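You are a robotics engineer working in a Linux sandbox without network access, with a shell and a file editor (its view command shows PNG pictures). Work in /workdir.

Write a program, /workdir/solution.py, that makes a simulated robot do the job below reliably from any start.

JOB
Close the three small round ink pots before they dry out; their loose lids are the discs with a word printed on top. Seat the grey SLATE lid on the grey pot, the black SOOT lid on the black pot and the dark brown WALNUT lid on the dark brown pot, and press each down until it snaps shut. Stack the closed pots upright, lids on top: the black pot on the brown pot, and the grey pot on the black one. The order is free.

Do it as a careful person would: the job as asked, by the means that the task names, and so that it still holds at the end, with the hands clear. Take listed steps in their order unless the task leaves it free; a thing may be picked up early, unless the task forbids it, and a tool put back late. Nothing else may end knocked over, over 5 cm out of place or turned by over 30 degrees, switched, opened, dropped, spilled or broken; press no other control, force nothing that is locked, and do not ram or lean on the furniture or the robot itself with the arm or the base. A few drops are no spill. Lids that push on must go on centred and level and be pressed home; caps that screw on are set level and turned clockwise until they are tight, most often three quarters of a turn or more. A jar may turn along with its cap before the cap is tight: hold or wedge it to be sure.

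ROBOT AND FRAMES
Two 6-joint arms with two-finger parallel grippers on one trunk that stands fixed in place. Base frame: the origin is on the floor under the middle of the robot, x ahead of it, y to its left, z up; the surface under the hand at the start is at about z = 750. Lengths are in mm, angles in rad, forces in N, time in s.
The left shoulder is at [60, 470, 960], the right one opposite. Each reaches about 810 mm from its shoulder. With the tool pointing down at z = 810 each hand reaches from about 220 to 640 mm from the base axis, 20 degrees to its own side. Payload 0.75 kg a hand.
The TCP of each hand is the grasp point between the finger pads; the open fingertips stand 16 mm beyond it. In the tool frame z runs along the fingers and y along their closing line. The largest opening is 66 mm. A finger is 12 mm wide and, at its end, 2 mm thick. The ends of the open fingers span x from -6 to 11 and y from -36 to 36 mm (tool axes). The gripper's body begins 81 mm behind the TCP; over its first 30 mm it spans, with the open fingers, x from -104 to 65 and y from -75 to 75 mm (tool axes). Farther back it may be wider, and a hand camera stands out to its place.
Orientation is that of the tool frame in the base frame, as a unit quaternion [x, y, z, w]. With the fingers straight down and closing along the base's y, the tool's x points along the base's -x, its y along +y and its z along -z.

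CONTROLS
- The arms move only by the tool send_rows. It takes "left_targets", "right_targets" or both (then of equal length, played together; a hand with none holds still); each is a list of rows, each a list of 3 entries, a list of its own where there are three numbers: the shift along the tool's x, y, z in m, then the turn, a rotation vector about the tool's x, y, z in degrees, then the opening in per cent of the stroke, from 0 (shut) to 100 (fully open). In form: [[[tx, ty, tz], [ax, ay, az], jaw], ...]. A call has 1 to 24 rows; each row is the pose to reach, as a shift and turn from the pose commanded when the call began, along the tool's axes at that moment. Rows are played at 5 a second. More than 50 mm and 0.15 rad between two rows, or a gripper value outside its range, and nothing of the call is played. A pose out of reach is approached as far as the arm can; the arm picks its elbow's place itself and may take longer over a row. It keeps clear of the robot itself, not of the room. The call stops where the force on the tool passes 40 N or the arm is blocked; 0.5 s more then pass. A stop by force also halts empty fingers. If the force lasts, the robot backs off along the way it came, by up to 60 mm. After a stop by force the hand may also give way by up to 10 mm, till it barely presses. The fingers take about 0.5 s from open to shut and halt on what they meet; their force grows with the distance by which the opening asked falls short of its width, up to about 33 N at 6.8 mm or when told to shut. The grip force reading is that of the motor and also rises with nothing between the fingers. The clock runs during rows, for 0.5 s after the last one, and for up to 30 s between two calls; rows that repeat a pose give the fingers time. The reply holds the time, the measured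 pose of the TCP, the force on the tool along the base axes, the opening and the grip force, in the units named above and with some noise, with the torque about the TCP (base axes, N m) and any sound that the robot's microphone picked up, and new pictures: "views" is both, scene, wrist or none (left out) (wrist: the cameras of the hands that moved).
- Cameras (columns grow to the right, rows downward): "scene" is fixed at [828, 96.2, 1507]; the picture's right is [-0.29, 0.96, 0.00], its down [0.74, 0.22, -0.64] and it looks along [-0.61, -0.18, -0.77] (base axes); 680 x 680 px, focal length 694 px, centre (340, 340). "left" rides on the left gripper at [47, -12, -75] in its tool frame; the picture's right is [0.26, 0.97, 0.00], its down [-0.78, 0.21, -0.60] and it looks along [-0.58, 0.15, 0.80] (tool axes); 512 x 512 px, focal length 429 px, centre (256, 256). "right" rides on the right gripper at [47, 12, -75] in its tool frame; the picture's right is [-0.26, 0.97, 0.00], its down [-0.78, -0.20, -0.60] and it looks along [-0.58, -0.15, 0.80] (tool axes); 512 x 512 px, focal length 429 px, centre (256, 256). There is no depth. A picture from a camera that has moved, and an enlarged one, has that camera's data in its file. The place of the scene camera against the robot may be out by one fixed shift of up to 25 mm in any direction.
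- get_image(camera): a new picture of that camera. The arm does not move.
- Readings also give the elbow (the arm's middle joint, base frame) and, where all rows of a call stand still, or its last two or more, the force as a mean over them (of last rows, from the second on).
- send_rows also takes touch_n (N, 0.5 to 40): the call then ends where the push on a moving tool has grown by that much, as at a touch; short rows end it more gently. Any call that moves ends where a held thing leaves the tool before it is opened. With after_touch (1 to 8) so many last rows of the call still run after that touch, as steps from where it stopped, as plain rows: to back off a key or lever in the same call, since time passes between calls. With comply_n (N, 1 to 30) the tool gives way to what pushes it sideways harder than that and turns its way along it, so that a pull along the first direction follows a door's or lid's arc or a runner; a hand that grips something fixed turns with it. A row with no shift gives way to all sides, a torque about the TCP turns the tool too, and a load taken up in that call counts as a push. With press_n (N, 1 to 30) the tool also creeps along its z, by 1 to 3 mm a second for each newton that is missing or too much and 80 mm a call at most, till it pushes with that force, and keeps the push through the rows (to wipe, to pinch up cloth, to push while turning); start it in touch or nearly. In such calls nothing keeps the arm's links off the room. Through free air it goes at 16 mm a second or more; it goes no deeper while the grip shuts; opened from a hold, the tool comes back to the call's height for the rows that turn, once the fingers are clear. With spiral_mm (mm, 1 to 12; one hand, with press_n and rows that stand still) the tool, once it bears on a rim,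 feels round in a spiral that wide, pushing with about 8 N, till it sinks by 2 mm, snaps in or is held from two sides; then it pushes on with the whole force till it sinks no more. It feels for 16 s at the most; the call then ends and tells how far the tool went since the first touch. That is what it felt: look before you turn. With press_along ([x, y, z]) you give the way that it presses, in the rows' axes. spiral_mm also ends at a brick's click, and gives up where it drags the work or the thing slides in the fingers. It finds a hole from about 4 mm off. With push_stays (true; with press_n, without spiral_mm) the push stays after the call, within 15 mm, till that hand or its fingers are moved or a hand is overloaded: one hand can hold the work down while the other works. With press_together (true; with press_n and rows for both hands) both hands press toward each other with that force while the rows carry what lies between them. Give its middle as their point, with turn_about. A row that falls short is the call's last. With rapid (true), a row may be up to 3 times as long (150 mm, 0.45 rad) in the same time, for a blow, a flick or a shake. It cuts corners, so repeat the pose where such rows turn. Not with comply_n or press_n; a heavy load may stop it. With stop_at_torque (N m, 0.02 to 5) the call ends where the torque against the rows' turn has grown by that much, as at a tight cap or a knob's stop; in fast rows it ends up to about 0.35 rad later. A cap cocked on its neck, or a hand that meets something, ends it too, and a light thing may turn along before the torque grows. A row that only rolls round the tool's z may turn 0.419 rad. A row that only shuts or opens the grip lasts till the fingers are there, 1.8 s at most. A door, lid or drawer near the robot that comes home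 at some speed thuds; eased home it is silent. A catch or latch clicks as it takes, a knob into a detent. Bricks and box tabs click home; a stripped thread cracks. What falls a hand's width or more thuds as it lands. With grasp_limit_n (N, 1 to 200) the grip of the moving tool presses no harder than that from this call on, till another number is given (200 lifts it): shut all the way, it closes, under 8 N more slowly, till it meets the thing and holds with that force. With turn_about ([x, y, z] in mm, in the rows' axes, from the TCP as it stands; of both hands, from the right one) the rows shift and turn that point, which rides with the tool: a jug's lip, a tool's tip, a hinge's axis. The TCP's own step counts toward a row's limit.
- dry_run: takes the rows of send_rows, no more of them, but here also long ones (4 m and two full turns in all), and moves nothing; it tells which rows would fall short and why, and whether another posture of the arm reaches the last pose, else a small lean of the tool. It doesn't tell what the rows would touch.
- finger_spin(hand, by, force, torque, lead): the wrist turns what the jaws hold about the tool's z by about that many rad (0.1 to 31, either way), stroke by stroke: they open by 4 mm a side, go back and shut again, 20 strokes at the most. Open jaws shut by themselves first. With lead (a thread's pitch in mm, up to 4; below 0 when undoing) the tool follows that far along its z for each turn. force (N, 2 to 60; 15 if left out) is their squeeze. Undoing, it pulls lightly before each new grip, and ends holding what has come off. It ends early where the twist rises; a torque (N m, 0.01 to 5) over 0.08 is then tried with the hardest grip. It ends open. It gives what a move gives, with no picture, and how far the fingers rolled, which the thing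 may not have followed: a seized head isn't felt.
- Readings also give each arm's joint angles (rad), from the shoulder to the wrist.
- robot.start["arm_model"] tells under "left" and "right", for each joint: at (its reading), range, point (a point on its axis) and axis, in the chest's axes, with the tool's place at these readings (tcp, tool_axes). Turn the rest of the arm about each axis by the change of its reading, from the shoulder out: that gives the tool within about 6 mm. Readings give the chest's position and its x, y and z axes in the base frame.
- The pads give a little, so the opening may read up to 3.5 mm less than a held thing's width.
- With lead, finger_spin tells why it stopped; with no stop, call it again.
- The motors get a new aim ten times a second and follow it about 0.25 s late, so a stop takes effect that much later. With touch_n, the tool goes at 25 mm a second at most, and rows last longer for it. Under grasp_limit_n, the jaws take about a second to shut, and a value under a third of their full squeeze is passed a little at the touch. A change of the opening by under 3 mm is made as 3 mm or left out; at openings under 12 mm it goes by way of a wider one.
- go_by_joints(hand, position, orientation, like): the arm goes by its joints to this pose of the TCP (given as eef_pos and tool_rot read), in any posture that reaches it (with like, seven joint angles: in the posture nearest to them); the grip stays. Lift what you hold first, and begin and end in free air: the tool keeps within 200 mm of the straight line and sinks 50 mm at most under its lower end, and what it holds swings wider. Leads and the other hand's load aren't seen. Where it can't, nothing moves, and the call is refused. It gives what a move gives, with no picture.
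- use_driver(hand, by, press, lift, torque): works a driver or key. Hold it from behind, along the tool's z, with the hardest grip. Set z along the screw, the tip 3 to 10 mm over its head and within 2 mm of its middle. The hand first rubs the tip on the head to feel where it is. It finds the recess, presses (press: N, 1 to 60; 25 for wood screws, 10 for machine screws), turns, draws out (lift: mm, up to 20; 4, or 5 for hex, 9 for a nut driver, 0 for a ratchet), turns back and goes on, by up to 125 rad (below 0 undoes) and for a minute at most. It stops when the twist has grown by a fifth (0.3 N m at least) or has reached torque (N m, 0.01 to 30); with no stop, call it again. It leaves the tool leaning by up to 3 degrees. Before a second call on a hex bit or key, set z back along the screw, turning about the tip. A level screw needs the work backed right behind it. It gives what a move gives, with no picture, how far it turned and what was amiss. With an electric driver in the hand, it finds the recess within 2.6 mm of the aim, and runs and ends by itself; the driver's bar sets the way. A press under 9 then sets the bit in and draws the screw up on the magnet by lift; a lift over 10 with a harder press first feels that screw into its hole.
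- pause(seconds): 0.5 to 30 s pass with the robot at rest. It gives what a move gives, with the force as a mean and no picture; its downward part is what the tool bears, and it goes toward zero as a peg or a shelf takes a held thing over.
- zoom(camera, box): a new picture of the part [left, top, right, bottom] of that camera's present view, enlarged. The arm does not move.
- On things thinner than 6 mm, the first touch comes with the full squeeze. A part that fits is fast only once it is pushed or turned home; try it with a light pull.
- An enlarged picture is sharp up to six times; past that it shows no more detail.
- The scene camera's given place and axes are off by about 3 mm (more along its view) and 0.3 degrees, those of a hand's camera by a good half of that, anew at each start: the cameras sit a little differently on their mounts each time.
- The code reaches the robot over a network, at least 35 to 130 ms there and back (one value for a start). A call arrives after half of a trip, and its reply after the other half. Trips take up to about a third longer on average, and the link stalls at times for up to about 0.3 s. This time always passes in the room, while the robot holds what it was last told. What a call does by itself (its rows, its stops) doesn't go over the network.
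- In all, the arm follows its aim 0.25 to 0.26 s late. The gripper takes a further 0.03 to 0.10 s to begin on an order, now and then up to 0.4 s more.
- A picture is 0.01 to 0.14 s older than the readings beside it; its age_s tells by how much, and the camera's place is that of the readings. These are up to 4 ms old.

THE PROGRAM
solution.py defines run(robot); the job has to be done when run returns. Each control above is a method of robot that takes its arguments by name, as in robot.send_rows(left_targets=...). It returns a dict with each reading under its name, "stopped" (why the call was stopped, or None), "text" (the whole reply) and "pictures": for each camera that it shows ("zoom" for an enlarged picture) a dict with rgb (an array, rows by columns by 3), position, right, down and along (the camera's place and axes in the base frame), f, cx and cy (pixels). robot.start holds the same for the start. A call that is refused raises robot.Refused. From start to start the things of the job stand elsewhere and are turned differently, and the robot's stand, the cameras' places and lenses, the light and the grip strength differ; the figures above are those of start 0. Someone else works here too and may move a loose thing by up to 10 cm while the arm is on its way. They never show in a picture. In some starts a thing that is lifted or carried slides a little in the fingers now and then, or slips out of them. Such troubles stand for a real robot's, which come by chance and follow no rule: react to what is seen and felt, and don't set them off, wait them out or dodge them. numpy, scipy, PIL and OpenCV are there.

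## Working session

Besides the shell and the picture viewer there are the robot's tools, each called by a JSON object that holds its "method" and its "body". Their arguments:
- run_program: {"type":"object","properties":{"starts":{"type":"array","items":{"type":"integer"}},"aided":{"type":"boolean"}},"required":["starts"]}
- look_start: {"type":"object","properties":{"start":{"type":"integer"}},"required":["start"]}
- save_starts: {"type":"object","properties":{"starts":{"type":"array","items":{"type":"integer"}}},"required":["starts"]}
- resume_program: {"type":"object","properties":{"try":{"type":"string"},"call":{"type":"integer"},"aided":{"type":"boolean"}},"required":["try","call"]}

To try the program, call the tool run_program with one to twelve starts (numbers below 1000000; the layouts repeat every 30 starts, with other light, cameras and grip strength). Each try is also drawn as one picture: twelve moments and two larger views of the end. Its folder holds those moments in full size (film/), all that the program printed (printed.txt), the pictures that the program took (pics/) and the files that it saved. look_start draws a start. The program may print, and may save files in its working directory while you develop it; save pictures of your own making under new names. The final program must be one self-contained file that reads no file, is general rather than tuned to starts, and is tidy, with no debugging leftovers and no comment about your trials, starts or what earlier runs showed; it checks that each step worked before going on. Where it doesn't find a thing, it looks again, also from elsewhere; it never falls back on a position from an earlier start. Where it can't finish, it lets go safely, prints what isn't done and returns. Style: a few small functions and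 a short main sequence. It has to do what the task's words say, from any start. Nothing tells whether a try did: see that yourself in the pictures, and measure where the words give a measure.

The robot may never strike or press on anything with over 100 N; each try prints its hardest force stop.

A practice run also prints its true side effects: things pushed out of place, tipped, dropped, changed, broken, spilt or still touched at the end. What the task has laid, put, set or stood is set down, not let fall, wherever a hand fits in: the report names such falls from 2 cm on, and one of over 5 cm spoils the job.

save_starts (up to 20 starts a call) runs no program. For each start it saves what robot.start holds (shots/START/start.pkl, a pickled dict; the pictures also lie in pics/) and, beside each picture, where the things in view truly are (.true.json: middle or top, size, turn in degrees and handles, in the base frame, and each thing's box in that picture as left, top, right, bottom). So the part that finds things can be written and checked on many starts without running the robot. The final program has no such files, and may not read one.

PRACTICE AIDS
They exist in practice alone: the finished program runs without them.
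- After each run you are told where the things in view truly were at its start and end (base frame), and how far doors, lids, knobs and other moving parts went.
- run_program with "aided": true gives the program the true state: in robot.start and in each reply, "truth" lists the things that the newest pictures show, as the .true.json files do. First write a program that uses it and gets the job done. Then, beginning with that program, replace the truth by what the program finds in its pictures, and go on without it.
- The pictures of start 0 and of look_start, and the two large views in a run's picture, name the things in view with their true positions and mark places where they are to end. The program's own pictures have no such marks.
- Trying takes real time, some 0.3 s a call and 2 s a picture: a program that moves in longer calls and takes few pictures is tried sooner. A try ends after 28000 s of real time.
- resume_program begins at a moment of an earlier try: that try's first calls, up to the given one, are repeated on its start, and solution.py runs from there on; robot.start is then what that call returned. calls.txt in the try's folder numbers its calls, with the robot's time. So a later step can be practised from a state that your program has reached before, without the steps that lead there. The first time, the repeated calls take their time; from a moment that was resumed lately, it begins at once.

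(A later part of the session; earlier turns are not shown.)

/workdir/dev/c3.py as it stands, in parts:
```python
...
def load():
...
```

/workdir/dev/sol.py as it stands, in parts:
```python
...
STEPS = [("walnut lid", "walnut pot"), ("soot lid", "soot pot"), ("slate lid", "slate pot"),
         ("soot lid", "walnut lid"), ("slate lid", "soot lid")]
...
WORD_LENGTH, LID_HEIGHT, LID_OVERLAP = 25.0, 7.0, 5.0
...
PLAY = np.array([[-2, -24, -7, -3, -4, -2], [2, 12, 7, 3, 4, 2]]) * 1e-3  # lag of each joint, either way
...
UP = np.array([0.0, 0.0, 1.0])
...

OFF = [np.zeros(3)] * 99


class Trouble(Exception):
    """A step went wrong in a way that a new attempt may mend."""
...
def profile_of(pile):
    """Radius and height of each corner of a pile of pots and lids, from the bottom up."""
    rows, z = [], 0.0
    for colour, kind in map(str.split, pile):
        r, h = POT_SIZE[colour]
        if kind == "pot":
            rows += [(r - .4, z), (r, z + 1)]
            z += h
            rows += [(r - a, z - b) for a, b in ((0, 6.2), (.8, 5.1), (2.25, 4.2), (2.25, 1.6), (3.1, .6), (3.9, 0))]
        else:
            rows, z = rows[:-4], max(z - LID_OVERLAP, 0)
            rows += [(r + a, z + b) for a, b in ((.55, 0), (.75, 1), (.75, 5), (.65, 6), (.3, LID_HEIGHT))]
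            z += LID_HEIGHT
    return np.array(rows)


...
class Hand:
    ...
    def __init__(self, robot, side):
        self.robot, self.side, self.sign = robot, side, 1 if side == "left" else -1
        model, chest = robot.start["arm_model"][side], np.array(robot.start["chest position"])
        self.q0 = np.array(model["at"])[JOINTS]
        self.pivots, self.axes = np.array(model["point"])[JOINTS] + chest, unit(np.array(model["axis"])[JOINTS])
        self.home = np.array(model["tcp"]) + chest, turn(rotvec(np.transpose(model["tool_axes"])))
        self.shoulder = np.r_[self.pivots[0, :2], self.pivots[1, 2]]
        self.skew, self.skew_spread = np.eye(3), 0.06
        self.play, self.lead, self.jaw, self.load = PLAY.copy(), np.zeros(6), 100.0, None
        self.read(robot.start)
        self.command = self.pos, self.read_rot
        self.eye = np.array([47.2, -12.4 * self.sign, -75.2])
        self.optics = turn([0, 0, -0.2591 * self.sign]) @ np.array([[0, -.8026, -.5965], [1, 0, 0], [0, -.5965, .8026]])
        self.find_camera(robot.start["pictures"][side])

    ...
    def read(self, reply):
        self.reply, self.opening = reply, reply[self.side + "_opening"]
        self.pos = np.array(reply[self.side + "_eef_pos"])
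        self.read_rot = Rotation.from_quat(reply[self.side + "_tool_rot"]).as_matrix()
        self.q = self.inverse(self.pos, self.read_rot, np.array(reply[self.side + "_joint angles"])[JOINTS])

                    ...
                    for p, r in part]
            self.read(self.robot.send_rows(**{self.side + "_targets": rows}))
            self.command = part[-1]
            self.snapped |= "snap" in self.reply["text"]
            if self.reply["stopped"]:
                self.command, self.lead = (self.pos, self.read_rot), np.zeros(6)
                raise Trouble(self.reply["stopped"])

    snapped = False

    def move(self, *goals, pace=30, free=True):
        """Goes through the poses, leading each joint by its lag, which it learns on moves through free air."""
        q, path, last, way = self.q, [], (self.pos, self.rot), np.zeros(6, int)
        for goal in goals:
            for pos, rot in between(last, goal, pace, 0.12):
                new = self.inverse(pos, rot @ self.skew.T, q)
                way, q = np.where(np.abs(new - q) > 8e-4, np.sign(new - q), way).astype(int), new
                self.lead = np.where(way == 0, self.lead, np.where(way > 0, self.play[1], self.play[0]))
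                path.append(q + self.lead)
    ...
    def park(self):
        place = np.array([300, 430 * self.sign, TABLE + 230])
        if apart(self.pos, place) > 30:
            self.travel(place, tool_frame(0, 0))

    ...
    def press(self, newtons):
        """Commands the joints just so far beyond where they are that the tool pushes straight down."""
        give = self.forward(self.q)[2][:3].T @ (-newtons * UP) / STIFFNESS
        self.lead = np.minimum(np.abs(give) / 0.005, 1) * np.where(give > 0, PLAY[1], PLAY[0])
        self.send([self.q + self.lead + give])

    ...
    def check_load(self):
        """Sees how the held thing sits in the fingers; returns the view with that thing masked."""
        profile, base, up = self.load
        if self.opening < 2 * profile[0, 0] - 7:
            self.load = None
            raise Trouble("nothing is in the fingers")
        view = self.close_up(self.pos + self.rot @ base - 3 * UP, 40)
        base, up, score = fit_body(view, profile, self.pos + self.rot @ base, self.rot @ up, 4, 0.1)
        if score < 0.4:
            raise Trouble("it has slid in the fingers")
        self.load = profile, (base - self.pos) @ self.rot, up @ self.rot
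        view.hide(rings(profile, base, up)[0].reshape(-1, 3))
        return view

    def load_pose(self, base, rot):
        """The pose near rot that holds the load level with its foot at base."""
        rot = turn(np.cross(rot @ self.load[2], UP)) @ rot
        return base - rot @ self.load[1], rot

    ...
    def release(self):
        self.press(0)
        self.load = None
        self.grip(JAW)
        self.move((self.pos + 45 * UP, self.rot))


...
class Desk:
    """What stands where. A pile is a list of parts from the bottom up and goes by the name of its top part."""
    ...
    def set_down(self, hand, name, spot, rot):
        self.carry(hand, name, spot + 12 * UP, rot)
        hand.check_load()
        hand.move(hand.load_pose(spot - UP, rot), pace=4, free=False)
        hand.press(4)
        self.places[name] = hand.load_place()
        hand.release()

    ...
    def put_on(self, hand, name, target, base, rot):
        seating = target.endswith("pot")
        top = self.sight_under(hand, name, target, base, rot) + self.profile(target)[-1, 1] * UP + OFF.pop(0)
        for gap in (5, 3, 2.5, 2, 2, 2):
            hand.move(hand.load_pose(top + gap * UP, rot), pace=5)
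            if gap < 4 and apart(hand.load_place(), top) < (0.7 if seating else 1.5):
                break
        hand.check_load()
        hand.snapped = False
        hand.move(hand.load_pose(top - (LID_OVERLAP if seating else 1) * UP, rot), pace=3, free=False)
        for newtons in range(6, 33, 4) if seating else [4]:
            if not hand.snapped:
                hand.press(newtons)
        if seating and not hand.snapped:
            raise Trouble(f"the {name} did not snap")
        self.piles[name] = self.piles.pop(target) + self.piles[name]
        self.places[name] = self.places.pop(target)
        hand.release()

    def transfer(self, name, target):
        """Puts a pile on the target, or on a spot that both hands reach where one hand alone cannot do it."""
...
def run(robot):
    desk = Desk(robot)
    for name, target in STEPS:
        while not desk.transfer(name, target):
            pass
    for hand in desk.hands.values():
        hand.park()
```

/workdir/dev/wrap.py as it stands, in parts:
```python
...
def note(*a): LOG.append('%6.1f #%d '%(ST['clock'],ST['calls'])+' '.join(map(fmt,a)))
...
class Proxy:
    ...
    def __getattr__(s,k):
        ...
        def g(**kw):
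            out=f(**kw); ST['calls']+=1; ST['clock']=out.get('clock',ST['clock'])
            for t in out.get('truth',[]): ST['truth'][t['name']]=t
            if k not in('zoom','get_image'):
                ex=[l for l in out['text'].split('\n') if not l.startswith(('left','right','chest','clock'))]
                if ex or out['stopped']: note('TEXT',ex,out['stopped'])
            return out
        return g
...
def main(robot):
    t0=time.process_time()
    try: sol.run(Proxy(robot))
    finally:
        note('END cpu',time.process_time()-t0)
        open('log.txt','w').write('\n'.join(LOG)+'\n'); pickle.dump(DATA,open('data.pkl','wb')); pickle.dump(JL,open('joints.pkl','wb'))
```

{"method": "run_program", "body": {"starts": [5]}}

```text
start 5: the program ran to its end; ended at 156 s after 122 calls; force stops 0; side effects: none; picture: runs/012_start5/film.png
truly, at the start (base frame, mm): walnut ink pot middle [464.0, 140.0, 758.0], turned 167.0 degrees; soot ink pot middle [432.0, -13.0, 759.0], turned 130.0 degrees; slate ink pot middle [492.0, -174.0, 757.0], turned -169.0 degrees; walnut ink pot lid middle [360.0, 90.0, 753.0], turned -90.0 degrees; soot ink pot lid middle [360.0, -50.0, 753.0], turned -90.0 degrees; slate ink pot lid middle [360.0, -190.0, 753.0], turned -90.0 degrees; washi tape roll middle [410.0, -310.0, 757.0], turned -90.0 degrees; album tie middle [659.0, -257.0, 753.0]; album tie middle [678.0, -280.0, 753.0]; striped album page middle [710.0, -133.0, 782.0], turned to -0.0 degrees (shut 0.0, open 180.0); olive album page middle [707.0, -133.0, 773.0], turned to -0.0 degrees (shut 0.0, open 180.0); grid craft mat middle [709.0, -279.0, 751.0], turned -90.0 degrees; lace tag middle [717.0, -122.0, 785.0], turned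 -44.0 degrees; brown album page middle [708.0, -133.0, 764.0], turned to -0.0 degrees (shut 0.0, open 180.0); paper bag album middle [706.0, -130.0, 767.0], turned -66.0 degrees; floral pull-out card middle [754.0, -211.0, 785.0], turned -66.0 degrees
truly, at the end (base frame, mm): walnut ink pot middle [464.0, 140.0, 758.0], turned 167.0 degrees; soot ink pot middle [432.0, -13.0, 759.0], turned 130.0 degrees; slate ink pot middle [492.0, -174.0, 757.0], turned -169.0 degrees; walnut ink pot lid middle [360.0, 90.0, 753.0], turned -90.0 degrees; soot ink pot lid middle [360.0, -50.0, 753.0], turned -90.0 degrees; chipboard card middle [595.0, 245.0, 750.0], turned -87.0 degrees; album tie middle [643.0, 131.0, 752.0]; journal card middle [635.0, 30.0, 766.0], turned 114.0 degrees; album tie middle [662.0, 124.0, 752.0]; red album page middle [644.0, 13.0, 766.0], turned to 180.5 degrees (shut 0.0, open 180.0); album cover middle [642.0, 13.0, 756.0], turned to 180.5 degrees (shut 0.0, open 180.0); washi tape roll middle [410.0, -310.0, 757.0], turned -90.0 degrees; chipboard card middle [690.0, 250.0, 750.0], turned -94.0 degrees; chipboard tag middle [585.0, 380.0, 750.0], turned -2.0 degrees; slate ink pot lid middle [360.0, -190.0, 753.0], turned -90.0 degrees; chipboard tag middle [695.0, 380.0, 750.0], turned 3.0 degrees
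truly, parts that move: striped album page turns from 0 (shut) to 180 (open) degrees: -0 at the start, -0 to -0 on the way, -0 at the end; olive album page turns from 0 (shut) to 180 (open) degrees: -0 at the start, -0 to -0 on the way, -0 at the end; brown album page turns from 0 (shut) to 180 (open) degrees: -0 at the start, -0 to -0 on the way, -0 at the end; red album page turns from 0 (shut) to 180 (open) degrees: 180.5 at the start, 180.5 to 180.5 on the way, 180.5 at the end; album cover turns from 0 (shut) to 180 (open) degrees: 180.5 at the start, 180.5 to 180.5 on the way, 180.5 at the end
```

```bash
cd /workdir; cat > dev/d2.py <<'E'
import pickle, numpy as np, sys
np.set_printoptions(precision=1, suppress=True, linewidth=220)
D=pickle.load(open('runs/012_start5/d.pkl','rb'))
for r in D[:6]: print(r['tag'],r['pos'],r['quat'],r['raw'].tolist())
q0=D[0]['q']; r0=D[0]['raw'][[0,1,3,4,5,6]]
for r in D:
    print(r['tag'],'cmd',(r['cmd']-q0)*1e3,'q',(r['q']-q0)*1e3,'raw',(r['raw'][[0,1,3,4,5,6]]-r0)*1e3,np.round(r['F']))
E
python3 dev/d2.py | head -85
```

```text
start [449.7, 129.6, 858.8] [0.35, 0.937, -0.004, -0.001] [0.716, 0.675, 0.0, 1.229, 0.009, 1.237, -0.005]
pause [449.9, 129.4, 858.9] [0.35, 0.937, -0.004, -0.001] [0.716, 0.675, 0.0, 1.227, 0.009, 1.237, -0.005]
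pause [450.1, 129.3, 858.9] [0.35, 0.937, -0.004, -0.001] [0.716, 0.677, 0.0, 1.227, 0.009, 1.237, -0.005]
pause [450.2, 129.2, 858.9] [0.35, 0.937, -0.004, -0.001] [0.716, 0.677, 0.0, 1.225, 0.009, 1.237, -0.005]
pause [450.4, 129.1, 859.1] [0.35, 0.937, -0.004, -0.001] [0.716, 0.677, 0.0, 1.225, 0.009, 1.237, -0.005]
pause [450.5, 129.1, 859.0] [0.35, 0.937, -0.004, -0.001] [0.716, 0.677, 0.0, 1.225, 0.009, 1.237, -0.005]
start cmd [ 0.2 11.  -9.5 -5.7  0.4  0.9] q [0. 0. 0. 0. 0. 0.] raw [0. 0. 0. 0. 0. 0.] [-14.  12.  -0.]
pause cmd [ 0.2 11.  -9.4 -5.7  0.3  0.8] q [ 0.   0.9 -2.  -0.   1.1  0. ] raw [ 0.  0. -2.  0.  0.  0.] [-11.  10.   1.]
pause cmd [ 0.2 11.  -9.4 -5.7  0.3  0.8] q [-0.1  1.7 -3.4 -0.   1.7 -0.1] raw [ 0.  2. -2.  0.  0.  0.] [-10.   9.   1.]
pause cmd [ 0.2 11.  -9.4 -5.7  0.3  0.8] q [-0.   2.2 -4.3 -0.   2.2 -0. ] raw [ 0.  2. -4.  0.  0.  0.] [-9.  7.  1.]
pause cmd [ 0.2 11.  -9.4 -5.7  0.3  0.8] q [-0.2  2.7 -6.  -0.   3.3 -0.1] raw [ 0.  2. -4.  0.  0.  0.] [-8.  8.  1.]
pause cmd [ 0.2 11.  -9.4 -5.7  0.3  0.8] q [-0.3  3.1 -6.4 -0.   3.3 -0.3] raw [ 0.  2. -4.  0.  0.  0.] [-7.  6.  1.]
1 cmd [ 0.2 21.  -9.4 -5.7  0.3  0.8] q [-0.6  5.8 -7.1  1.2 -1.3 -1. ] raw [-2.  6. -4.  0. -3.  0.] [ 1. -0.  6.]
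1 cmd [ 0.2 31.  -9.4 -5.7  0.3  0.8] q [-0.3 16.8 -4.6  1.  -4.  -0.7] raw [-2. 18. -4.  0. -5.  0.] [-1.  0.  5.]
1 cmd [ 0.2 41.  -9.4 -5.7  0.3  0.8] q [-0.2 29.7 -3.3  0.2 -2.9 -0.4] raw [-2. 30. -4.  0. -1.  0.] [-10.   8.   2.]
1 cmd [ 0.2 51.  -9.4 -5.7  0.3  0.8] q [-0.3 44.9 -7.1  0.2  2.7 -0.5] raw [-2. 44. -6.  0.  2.  0.] [-16.  14.   0.]
1 cmd [ 0.2 56.  -9.4 -5.7  0.3  0.8] q [-0.2 45.6 -8.   0.2  2.9 -0.4] raw [-2. 46. -6.  0.  2.  0.] [-6.  4.  4.]
1 cmd [ 0.2 61.  -9.3 -5.7  0.3  0.8] q [ 0.2 55.1 -9.4 -3.5  2.6  0.6] raw [-2. 55. -9. -2.  2.  2.] [-16.  14.   0.]
1 cmd [ 0.2 56.  -9.4 -5.7  0.3  0.8] q [  0.2  55.2 -10.6  -3.6   3.7   0.6] raw [ 0. 56. -9. -2.  4.  2.] [-13.  12.  -1.]
1 cmd [ 0.2 51.  -9.4 -5.7  0.3  0.8] q [  0.5  55.5 -11.7  -3.8  -1.9   1.6] raw [  0.  56. -11.  -2.  -3.   2.] [ 8. -7.  3.]
1 cmd [ 0.2 41.  -9.4 -5.7  0.3  0.8] q [ -0.2  57.4 -14.9  -1.6   5.   -0.6] raw [  0.  56. -11.  -2.   0.   2.] [ 7. -6. -1.]
1 cmd [ 0.2 31.  -9.4 -5.7  0.3  0.8] q [  0.6  56.  -12.9  -0.8   6.3   2.6] raw [  0.  55. -11.   1.   6.   2.] [ 1. -0. -5.]
1 cmd [ 0.2 21.  -9.4 -5.7  0.3  0.8] q [ -0.6  51.5 -11.8   0.9   2.7   0.8] raw [  0.  51. -11.   0.   2.   2.] [ 16. -12.  -5.]
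1 cmd [ 0.2 11.  -9.4 -5.7  0.3  0.8] q [ -0.2  42.7 -10.2  -0.1   1.7  -0.3] raw [  0.  44. -11.  -2.   2.   2.] [10. -8. -6.]
1 cmd [ 0.2  1.  -9.4 -5.7  0.3  0.8] q [  0.5  31.1 -11.4   0.2   3.6   2.2] raw [ 0. 32. -9.  1.  2.  2.] [ 15. -13.  -4.]
1 cmd [ 0.2 -9.  -9.4 -5.7  0.3  0.8] q [ -0.5  26.5 -13.1   0.7   5.6   1.1] raw [ 0. 25. -9.  0.  2.  2.] [ 5. -4. -7.]
1 cmd [  0.2 -19.   -9.4  -5.7   0.3   0.8] q [  0.3  15.7 -11.4  -0.3   6.5   0.4] raw [  0.  16. -13.   1.   7.   2.] [ 3. -3. -6.]
1 cmd [  0.2 -29.   -9.4  -5.7   0.3   0.8] q [  0.3   2.7 -13.4   0.5   6.3   0.2] raw [ -2.   4. -13.   0.   7.   2.] [10. -8. -5.]
1 cmd [  0.2 -39.   -9.4  -5.7   0.3   0.8] q [ -0.2   1.1 -17.9  -1.5  13.    0.4] raw [ -2.   0. -16.   0.  11.   2.] [ -0.  -1. -10.]
1 cmd [  0.2 -34.   -9.4  -5.7   0.3   0.8] q [  0.   -0.7 -17.   -1.7   7.6   0.7] raw [ -2.   0. -16.   0.   7.   2.] [ 13. -12.  -4.]
1 cmd [  0.2 -29.   -9.4  -5.7   0.3   0.8] q [  0.1  -1.1 -16.2  -1.2   2.8   0.6] raw [ -2.  -1. -14.   0.   0.   2.] [ 17. -14.  -1.]
1 cmd [  0.2 -19.   -9.4  -5.7   0.3   0.8] q [ -0.3  -1.5 -16.1  -0.5   5.   -0. ] raw [  0.  -1. -14.  -2.   4.   2.] [ 4. -3. -2.]
1 cmd [ 0.2 -9.  -9.4 -5.7  0.3  0.8] q [ -0.1  -1.4 -14.1  -1.    7.2   0.3] raw [  0.  -1. -13.  -2.   7.   2.] [-2.  2. -0.]
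1 cmd [ 0.2  1.  -9.4 -5.7  0.3  0.8] q [  0.4  -2.1 -13.1  -1.7   5.1   1. ] raw [  0.  -1. -13.  -2.   6.   2.] [-6.  4.  1.]
1 cmd [ 0.2 11.  -9.4 -5.7  0.3  0.8] q [ -0.2   1.8 -14.9   1.    4.2  -0.4] raw [  0.   0. -13.   0.   2.   2.] [-2.  0.  5.]
2 cmd [ 0.2 11.   0.6 -5.7  0.3  0.8] q [-1.   2.4 -5.7  2.   2.6  0.2] raw [ 0.  2. -4.  0.  2.  2.] [ 3. -2.  4.]
2 cmd [ 0.2 11.  10.6 -5.7  0.3  0.8] q [-0.3  2.2  7.4 -0.3  1.2  1.6] raw [-2.  2.  8.  0.  0.  2.] [ 4. -3.  5.]
2 cmd [ 0.2 11.  20.6 -5.7  0.3  0.8] q [ 0.4  2.4 14.1 -2.7 -0.6  3.1] raw [-2.  2. 15.  0. -1.  2.] [ 3. -3.  3.]
2 cmd [ 0.2 11.  30.6 -5.7  0.3  0.8] q [-0.1  2.7 27.3 -1.5  0.4  2.2] raw [-2.  2. 29.  0. -1.  2.] [-1.  1.  3.]
2 cmd [ 0.2 11.  35.6 -5.7  0.3  0.8] q [-0.3  2.7 36.  -1.3 -2.   1.8] raw [-2.  2. 38.  0. -3.  2.] [ 6. -4.  4.]
2 cmd [ 0.2 11.  40.6 -5.7  0.3  0.8] q [ 0.2  3.5 37.8 -2.5 -2.   2.7] raw [ 0.  2. 42. -4. -5.  5.] [ 4. -3.  3.]
2 cmd [ 0.2 11.  35.7 -5.7  0.3  0.8] q [ 0.3  3.8 38.2 -2.9  1.8  5. ] raw [ 0.  2. 40. -2. -1.  5.] [-8.  7.  0.]
2 cmd [ 0.2 11.  30.6 -5.7  0.3  0.8] q [-0.1  4.4 31.7 -1.   7.   3.9] raw [ 0.  4. 33. -2.  7.  5.] [-15.  12.  -0.]
2 cmd [ 0.2 11.  20.6 -5.7  0.3  0.8] q [ 0.3  5.2 23.4  0.   5.5  4. ] raw [ 0.  4. 26.  0.  4.  3.] [-14.  11.   0.]
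2 cmd [ 0.2 11.  10.6 -5.7  0.3  0.8] q [ 0.   5.5 15.   1.   4.8  3.4] raw [ 0.  6. 17.  0.  4.  3.] [-9.  8.  1.]
2 cmd [ 0.2 11.   0.6 -5.7  0.3  0.8] q [-0.1  5.6  4.2  1.2  4.6  1.3] raw [0. 6. 5. 0. 4. 3.] [-14.  11.   0.]
2 cmd [ 0.2 11.  -9.4 -5.7  0.3  0.8] q [-0.2  6.3 -3.1  1.   4.9  3.2] raw [ 0.  6. -2.  0.  4.  3.] [-13.  10.  -0.]
2 cmd [  0.2  11.  -19.4  -5.7   0.3   0.8] q [ -0.6   7.  -18.8  -0.3   5.5   1.4] raw [ -2.   7. -18.   0.   6.   3.] [-14.  12.  -0.]
2 cmd [  0.2  11.  -29.4  -5.7   0.3   0.8] q [ -0.8   7.6 -22.4   1.    5.8   2.7] raw [ -2.   7. -21.   0.   6.   3.] [-10.   8.  -1.]
2 cmd [  0.2  11.  -39.4  -5.7   0.3   0.8] q [ -0.5   8.1 -35.1   0.5   5.4   3.2] raw [ -2.   7. -33.   0.   4.   3.] [-13.  11.  -1.]
2 cmd [  0.2  11.  -49.4  -5.6   0.3   0.8] q [ -0.7   9.1 -55.3  -0.7  10.2   1.7] raw [ -2.   9. -54.   0.   9.   3.] [-16.  14.  -0.]
2 cmd [  0.2  11.  -59.4  -5.7   0.3   0.8] q [ -1.2   7.7 -56.4   1.    5.7   0.5] raw [ -2.   9. -58.   0.   6.   3.] [-10.   8.  -0.]
2 cmd [  0.2  11.  -54.4  -5.6   0.3   0.8] q [ -1.2   8.8 -58.4   1.    6.5   0.6] raw [ -2.   9. -58.   0.   6.   3.] [-8.  6.  1.]
2 cmd [  0.2  11.  -49.4  -5.7   0.3   0.8] q [ -0.9   8.3 -48.8   0.3  -4.5   1.1] raw [ -2.   9. -49.   0.  -3.   3.] [ 6. -5.  4.]
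2 cmd [  0.2  11.  -39.4  -5.7   0.3   0.8] q [ -0.4  10.6 -46.3  -1.9   2.2  -2.2] raw [ -2.   9. -42.  -2.  -1.  -2.] [ 0. -1.  2.]
2 cmd [  0.2  11.  -29.4  -5.7   0.3   0.8] q [ -0.8   8.9 -38.6  -1.4   8.8  -2.7] raw [ -2.   9. -37.  -2.   7.  -2.] [ 5. -3.  4.]
2 cmd [  0.2  11.  -19.4  -5.7   0.3   0.8] q [ -1.    9.3 -23.5  -0.4   1.7  -3.3] raw [ -2.   9. -21.   0.   0.  -2.] [ 1. -1.  2.]
2 cmd [ 0.2 11.  -9.4 -5.7  0.3  0.8] q [ -1.    9.  -13.3   0.5  -0.1  -1.1] raw [ -2.   9. -13.   0.  -1.   0.] [-0.  0.  2.]
4 cmd [ 0.2 10.9 -9.4 -5.7 10.3  0.8] q [ -0.5   8.4 -12.5  -0.5   8.6   1.6] raw [ -2.   9. -13.  -2.   9.   3.] [-4.  4.  0.]
4 cmd [ 0.2 10.9 -9.4 -5.7 20.3  0.8] q [  0.2  10.5 -15.6  -2.5  27.3   3. ] raw [ -2.   9. -13.  -2.  25.   3.] [-11.  10.   0.]
4 cmd [ 0.2 10.9 -9.4 -5.7 30.3  0.8] q [  0.3  10.5 -15.6  -1.8  29.1   2.9] raw [ -2.   9. -13.   0.  27.   3.] [-0.  0.  1.]
4 cmd [ 0.2 10.9 -9.4 -5.7 40.3  0.8] q [ -0.4   9.  -12.8  -0.6  42.4   1.8] raw [ -2.   9. -13.   0.  44.   3.] [-5.  4.  0.]
4 cmd [ 0.2 11.  -9.4 -5.7 45.3  0.8] q [  0.    8.9 -10.1  -1.8  42.4   2.7] raw [ -2.   9. -11.   0.  42.   3.] [ 7. -5.  3.]
4 cmd [ 0.2 11.  -9.4 -5.7 50.3  0.8] q [ -0.1   9.8 -11.8   0.3  48.9   1.9] raw [ -2.  11. -11.   0.  48.   3.] [-1.  0.  1.]
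4 cmd [ 0.2 11.  -9.4 -5.7 45.3  0.8] q [ -0.1   9.8 -11.8   0.3  48.9   1.9] raw [ -2.  11. -11.   0.  48.   3.] [-10.   8.  -0.]
4 cmd [ 0.2 11.  -9.4 -5.7 40.3  0.8] q [ -0.3  10.9 -14.5   1.   52.3   1.5] raw [ -2.  11. -13.   0.  49.   3.] [-13.  12.  -0.]
4 cmd [ 0.2 10.9 -9.4 -5.7 30.3  0.8] q [  0.3  10.4 -14.7  -0.6  42.9   2.5] raw [ -2.  11. -14.   0.  44.   3.] [-9.  7.  1.]
4 cmd [ 0.2 10.9 -9.4 -5.7 20.3  0.8] q [ -0.4  11.9 -16.7   0.7  23.8   1.4] raw [ -2.  11. -14.   0.  21.   3.] [ 4. -4.  3.]
4 cmd [ 0.2 11.  -9.4 -5.7 10.3  0.8] q [ -0.   12.1 -18.5  -0.1  23.5   0.1] raw [ -2.  11. -16.   0.  21.   3.] [-14.  12.  -1.]
4 cmd [ 0.2 11.  -9.4 -5.7  0.3  0.8] q [ -0.4  11.  -16.5   0.2  11.9   1.4] raw [ -2.  13. -16.   0.  11.   3.] [-2.  0.  3.]
4 cmd [ 0.2 11.  -9.4 -5.7 -9.7  0.8] q [ -0.2  11.5 -17.1   0.5   1.2   1.5] raw [ -2.  13. -16.   0.   2.   3.] [-4.  3.  2.]
4 cmd [  0.2  11.   -9.4  -5.7 -19.7   0.8] q [ -0.3  13.2 -19.9  -0.5  -6.    1.8] raw [ -2.  13. -18.   0.  -8.   3.] [-4.  4.  2.]
4 cmd [  0.2  11.   -9.4  -5.7 -29.7   0.8] q [  0.1  13.6 -19.8  -0.2 -17.3   3.9] raw [ -2.  13. -18.   1. -19.   3.] [-6.  5.  2.]
4 cmd [  0.2  11.   -9.4  -5.7 -39.7   0.8] q [ -0.4  13.3 -19.3   0.1 -28.2   1.3] raw [ -2.  13. -18.   1. -29.   3.] [-1.  0.  2.]
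4 cmd [  0.2  11.   -9.4  -5.7 -49.7   0.8] q [ -0.5  14.1 -19.8   0.4 -39.3   1.1] raw [ -2.  13. -18.   1. -41.   3.] [-2.  1.  3.]
4 cmd [  0.2  11.   -9.4  -5.7 -44.7   0.8] q [ -0.7  13.6 -16.7   0.4 -41.8   0.9] raw [ -2.  13. -14.   1. -43.   3.] [ 6. -6.  3.]
4 cmd [  0.2  11.   -9.4  -5.7 -39.7   0.8] q [ -0.8  13.  -14.6   1.9 -39.5   0.3] raw [ -2.  13. -14.   1. -40.   3.] [-2.  1.  1.]
4 cmd [  0.2  10.9  -9.4  -5.7 -29.7   0.8] q [ -0.4  12.  -12.7   0.2 -33.5  -0.6] raw [ -2.  13. -13.   0. -33.   0.] [ 2. -2.  1.]
4 cmd [  0.2  11.   -9.4  -5.7 -19.7   0.8] q [ -0.8  14.3 -15.4  -1.4 -19.7   1.5] raw [ -2.  13. -13.  -2. -22.   2.] [-1. -0.  1.]
4 cmd [ 0.2 11.  -9.4 -5.7 -9.7  0.8] q [ -0.9  13.4 -10.7   1.  -11.6   0.6] raw [ -2.  13.  -9.   0. -14.   2.] [-3.  3. -1.]
4 cmd [ 0.2 11.  -9.4 -5.7  0.3  0.8] q [ -1.1  13.5 -10.5  -1.2  -0.4   1.2] raw [-2. 14. -9. -2. -1.  2.] [-5.  5. -1.]
0 cmd [10.2 10.9 -9.4 -5.7  0.3  0.8] q [  6.4  13.4 -10.1  -1.2  -0.8   0.5] raw [ 5. 13. -9. -2. -1.  3.] [-1.  1. -0.]
0 cmd [20.2 11.  -9.4 -5.7  0.3  0.8] q [ 17.8  13.6 -10.5  -1.7   3.8   1.3] raw [17. 14. -9. -2.  2.  2.] [-8.  8. -1.]
0 cmd [30.2 10.9 -9.4 -5.7  0.3  0.8] q [24.8 13.  -9.   2.3  1.4  0.7] raw [24. 13. -9.  1.  2.  3.] [ 3. -2.  2.]
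0 cmd [40.2 10.9 -9.4 -5.7  0.3  0.8] q [ 36.1  13.  -10.   -1.6   3.9  -0.1] raw [34. 14. -9. -2.  4.  3.] [-11.  11.  -2.]
```

```bash
cd /workdir; python3 - <<'E'
s=open('dev/sol.py').read()
def rep(a,b):
    global s
    assert s.count(a)==1,(s.count(a),a)
    s=s.replace(a,b)
rep('''

OFF = [np.zeros(3)] * 99
''','')
rep(' + OFF.pop(0)','')
rep('''    snapped = False

''','')
rep('''self.play, self.lead, self.jaw, self.load = PLAY.copy(), np.zeros(6), 100.0, None''','''self.play, self.lead, self.jaw = PLAY.copy(), np.zeros(6), 100.0
        self.load, self.snapped = None, False''')
rep('''    """Radius and height of each corner of a pile of pots and lids, from the bottom up."""''','''    """Radius and height of each corner of the uppermost pot and lid of a pile, from the bottom up."""''')
rep('''            rows += [(r - .4, z), (r, z + 1)]''','''            rows = [(r - .4, z), (r, z + 1)]''')
rep('''        hand.press(4)
''','')
rep('''        self.press(0)
        self.load = None''','''        self.load = None''')
rep('''        hand.snapped = False
        hand.move(hand.load_pose(top - (LID_OVERLAP if seating else 1) * UP, rot), pace=3, free=False)
        for newtons in range(6, 33, 4) if seating else [4]:
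            if not hand.snapped:
                hand.press(newtons)
        if seating and not hand.snapped:
            raise Trouble(f"the {name} did not snap")
''','''        hand.snapped = False
        hand.move(hand.load_pose(top - (LID_OVERLAP if seating else 0.5) * UP, rot), pace=3, free=False)
        if seating:
            for newtons in range(6, 33, 4):
                if not hand.snapped:
                    hand.press(newtons)
            hand.press(0)
            if not hand.snapped:
                raise Trouble(f"the {name} did not snap")
''')
rep('''    desk = Desk(robot)
    for name, target in STEPS:
        while not desk.transfer(name, target):
            pass
    for hand in desk.hands.values():
        hand.park()''','''    desk = Desk(robot)
    try:
        for name, target in STEPS:
            while not desk.transfer(name, target):
                pass
    except Trouble as trouble:
        print(trouble)
        return
    for hand in desk.hands.values():
        hand.park()''')
open('dev/sol.py','w').write(s)

s=open('dev/wrap.py').read()
rep('''            for t in out.get('truth',[]): ST['truth'][t['name']]=t
''','''            for t in out.get('truth',[]):
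                o=ST['truth'].get(t['name']); ST['truth'][t['name']]=t
                held=any(c in ST['ctx'] for c in('pick','put_on','set_down'))
                if o and 'centre' in t and np.linalg.norm(np.subtract(t['centre'][:2],o['centre'][:2]))>8 and not(held and t['name'].split()[0]==ST['names'][0].split()[0]): note('MOVED',t['name'],o['centre'],t['centre'])
''')
open('dev/wrap.py','w').write(s)
E
cat > solution.py <<'E'
import sys
sys.path.insert(0,'/workdir/dev')
import wrap
def run(robot):
    wrap.main(robot)
E
cat > dev/su.py <<'E'
import sys,re,glob
for d in sorted(glob.glob('runs/%s_*'%sys.argv[1]),key=lambda d:int(d.split('start')[1])):
    try: L=open(d+'/log.txt').read().split('\n')
    except FileNotFoundError: print(d,'no log'); continue
    print('==',d,L[-2],'|',open(d+'/printed.txt').read().strip()[-300:].replace('\n',' / '))
    snaps=[re.search(r'press (\d+)',L[i+1]) for i,l in enumerate(L) if 'heard: snap' in l]
    print('   snaps at',[m and m.group(1) for m in snaps])
    for l in L:
        if any(k in l for k in('TROUBLE','MOVED')) or ('TEXT' in l and "['heard: snap'] None" not in l): print('  ',l[:170])
E
```

```text
(no output)
```

{"method": "run_program", "body": {"starts": [0], "aided": true}}

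```text
start 0: the program ran to its end; ended at 260 s after 217 calls; force stops 0; side effects: none; picture: runs/013_start0/film.png
truly, at the start (base frame, mm): walnut ink pot middle [376.0, 216.0, 758.0], turned 160.0 degrees; soot ink pot middle [478.0, 7.0, 759.0], turned -116.0 degrees; slate ink pot middle [506.0, -257.0, 757.0], turned -66.0 degrees; walnut ink pot lid middle [360.0, 140.0, 753.0], turned -90.0 degrees; soot ink pot lid middle [360.0, 0.0, 753.0], turned -90.0 degrees; slate ink pot lid middle [360.0, -140.0, 753.0], turned -90.0 degrees; washi tape roll middle [410.0, -260.0, 757.0], turned -90.0 degrees; journal card middle [635.0, 79.0, 766.0], turned 114.0 degrees; red album page middle [644.0, 63.0, 766.0], turned to 180.5 degrees (shut 0.0, open 180.0); album cover middle [642.0, 63.0, 756.0], turned to 180.5 degrees (shut 0.0, open 180.0); album tie middle [643.0, 181.0, 752.0]; chipboard card middle [595.0, 295.0, 750.0], turned -87.0 degrees; album tie middle [662.0, 173.0, 752.0]; album tie middle [659.0, -207.0, 753.0]; striped album page middle [710.0, -83.0, 782.0], turned to -0.0 degrees (shut 0.0, open 180.0); album tie middle [678.0, -230.0, 753.0]
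truly, at the end (base frame, mm): walnut ink pot middle [376.0, 216.0, 758.0], turned 160.0 degrees; soot ink pot middle [377.0, 216.0, 777.0], turned -104.0 degrees; slate ink pot middle [378.0, 215.0, 795.0], turned -17.0 degrees; walnut ink pot lid middle [376.0, 216.0, 764.0], turned -81.0 degrees; soot ink pot lid middle [377.0, 216.0, 784.0], turned -72.0 degrees; slate ink pot lid middle [378.0, 215.0, 800.0], turned -63.0 degrees; washi tape roll middle [410.0, -260.0, 757.0], turned -90.0 degrees; rubber stamp middle [575.0, -525.0, 764.0], turned -84.0 degrees; chipboard card middle [595.0, 295.0, 750.0], turned -87.0 degrees; rubber stamp middle [635.0, -522.0, 764.0], turned -95.0 degrees
truly, parts that move: red album page turns from 0 (shut) to 180 (open) degrees: 180.5 at the start, 180.5 to 180.5 on the way, 180.5 at the end; album cover turns from 0 (shut) to 180 (open) degrees: 180.5 at the start, 180.5 to 180.5 on the way, 180.5 at the end; striped album page turns from 0 (shut) to 180 (open) degrees: -0 at the start, -0 to -0 on the way, -0 at the end; olive album page turns from 0 (shut) to 180 (open) degrees: -0 at the start, -0 to -0 on the way, -0 at the end; brown album page turns from 0 (shut) to 180 (open) degrees: -0 at the start, -0 to -0 on the way, -0 at the end
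```

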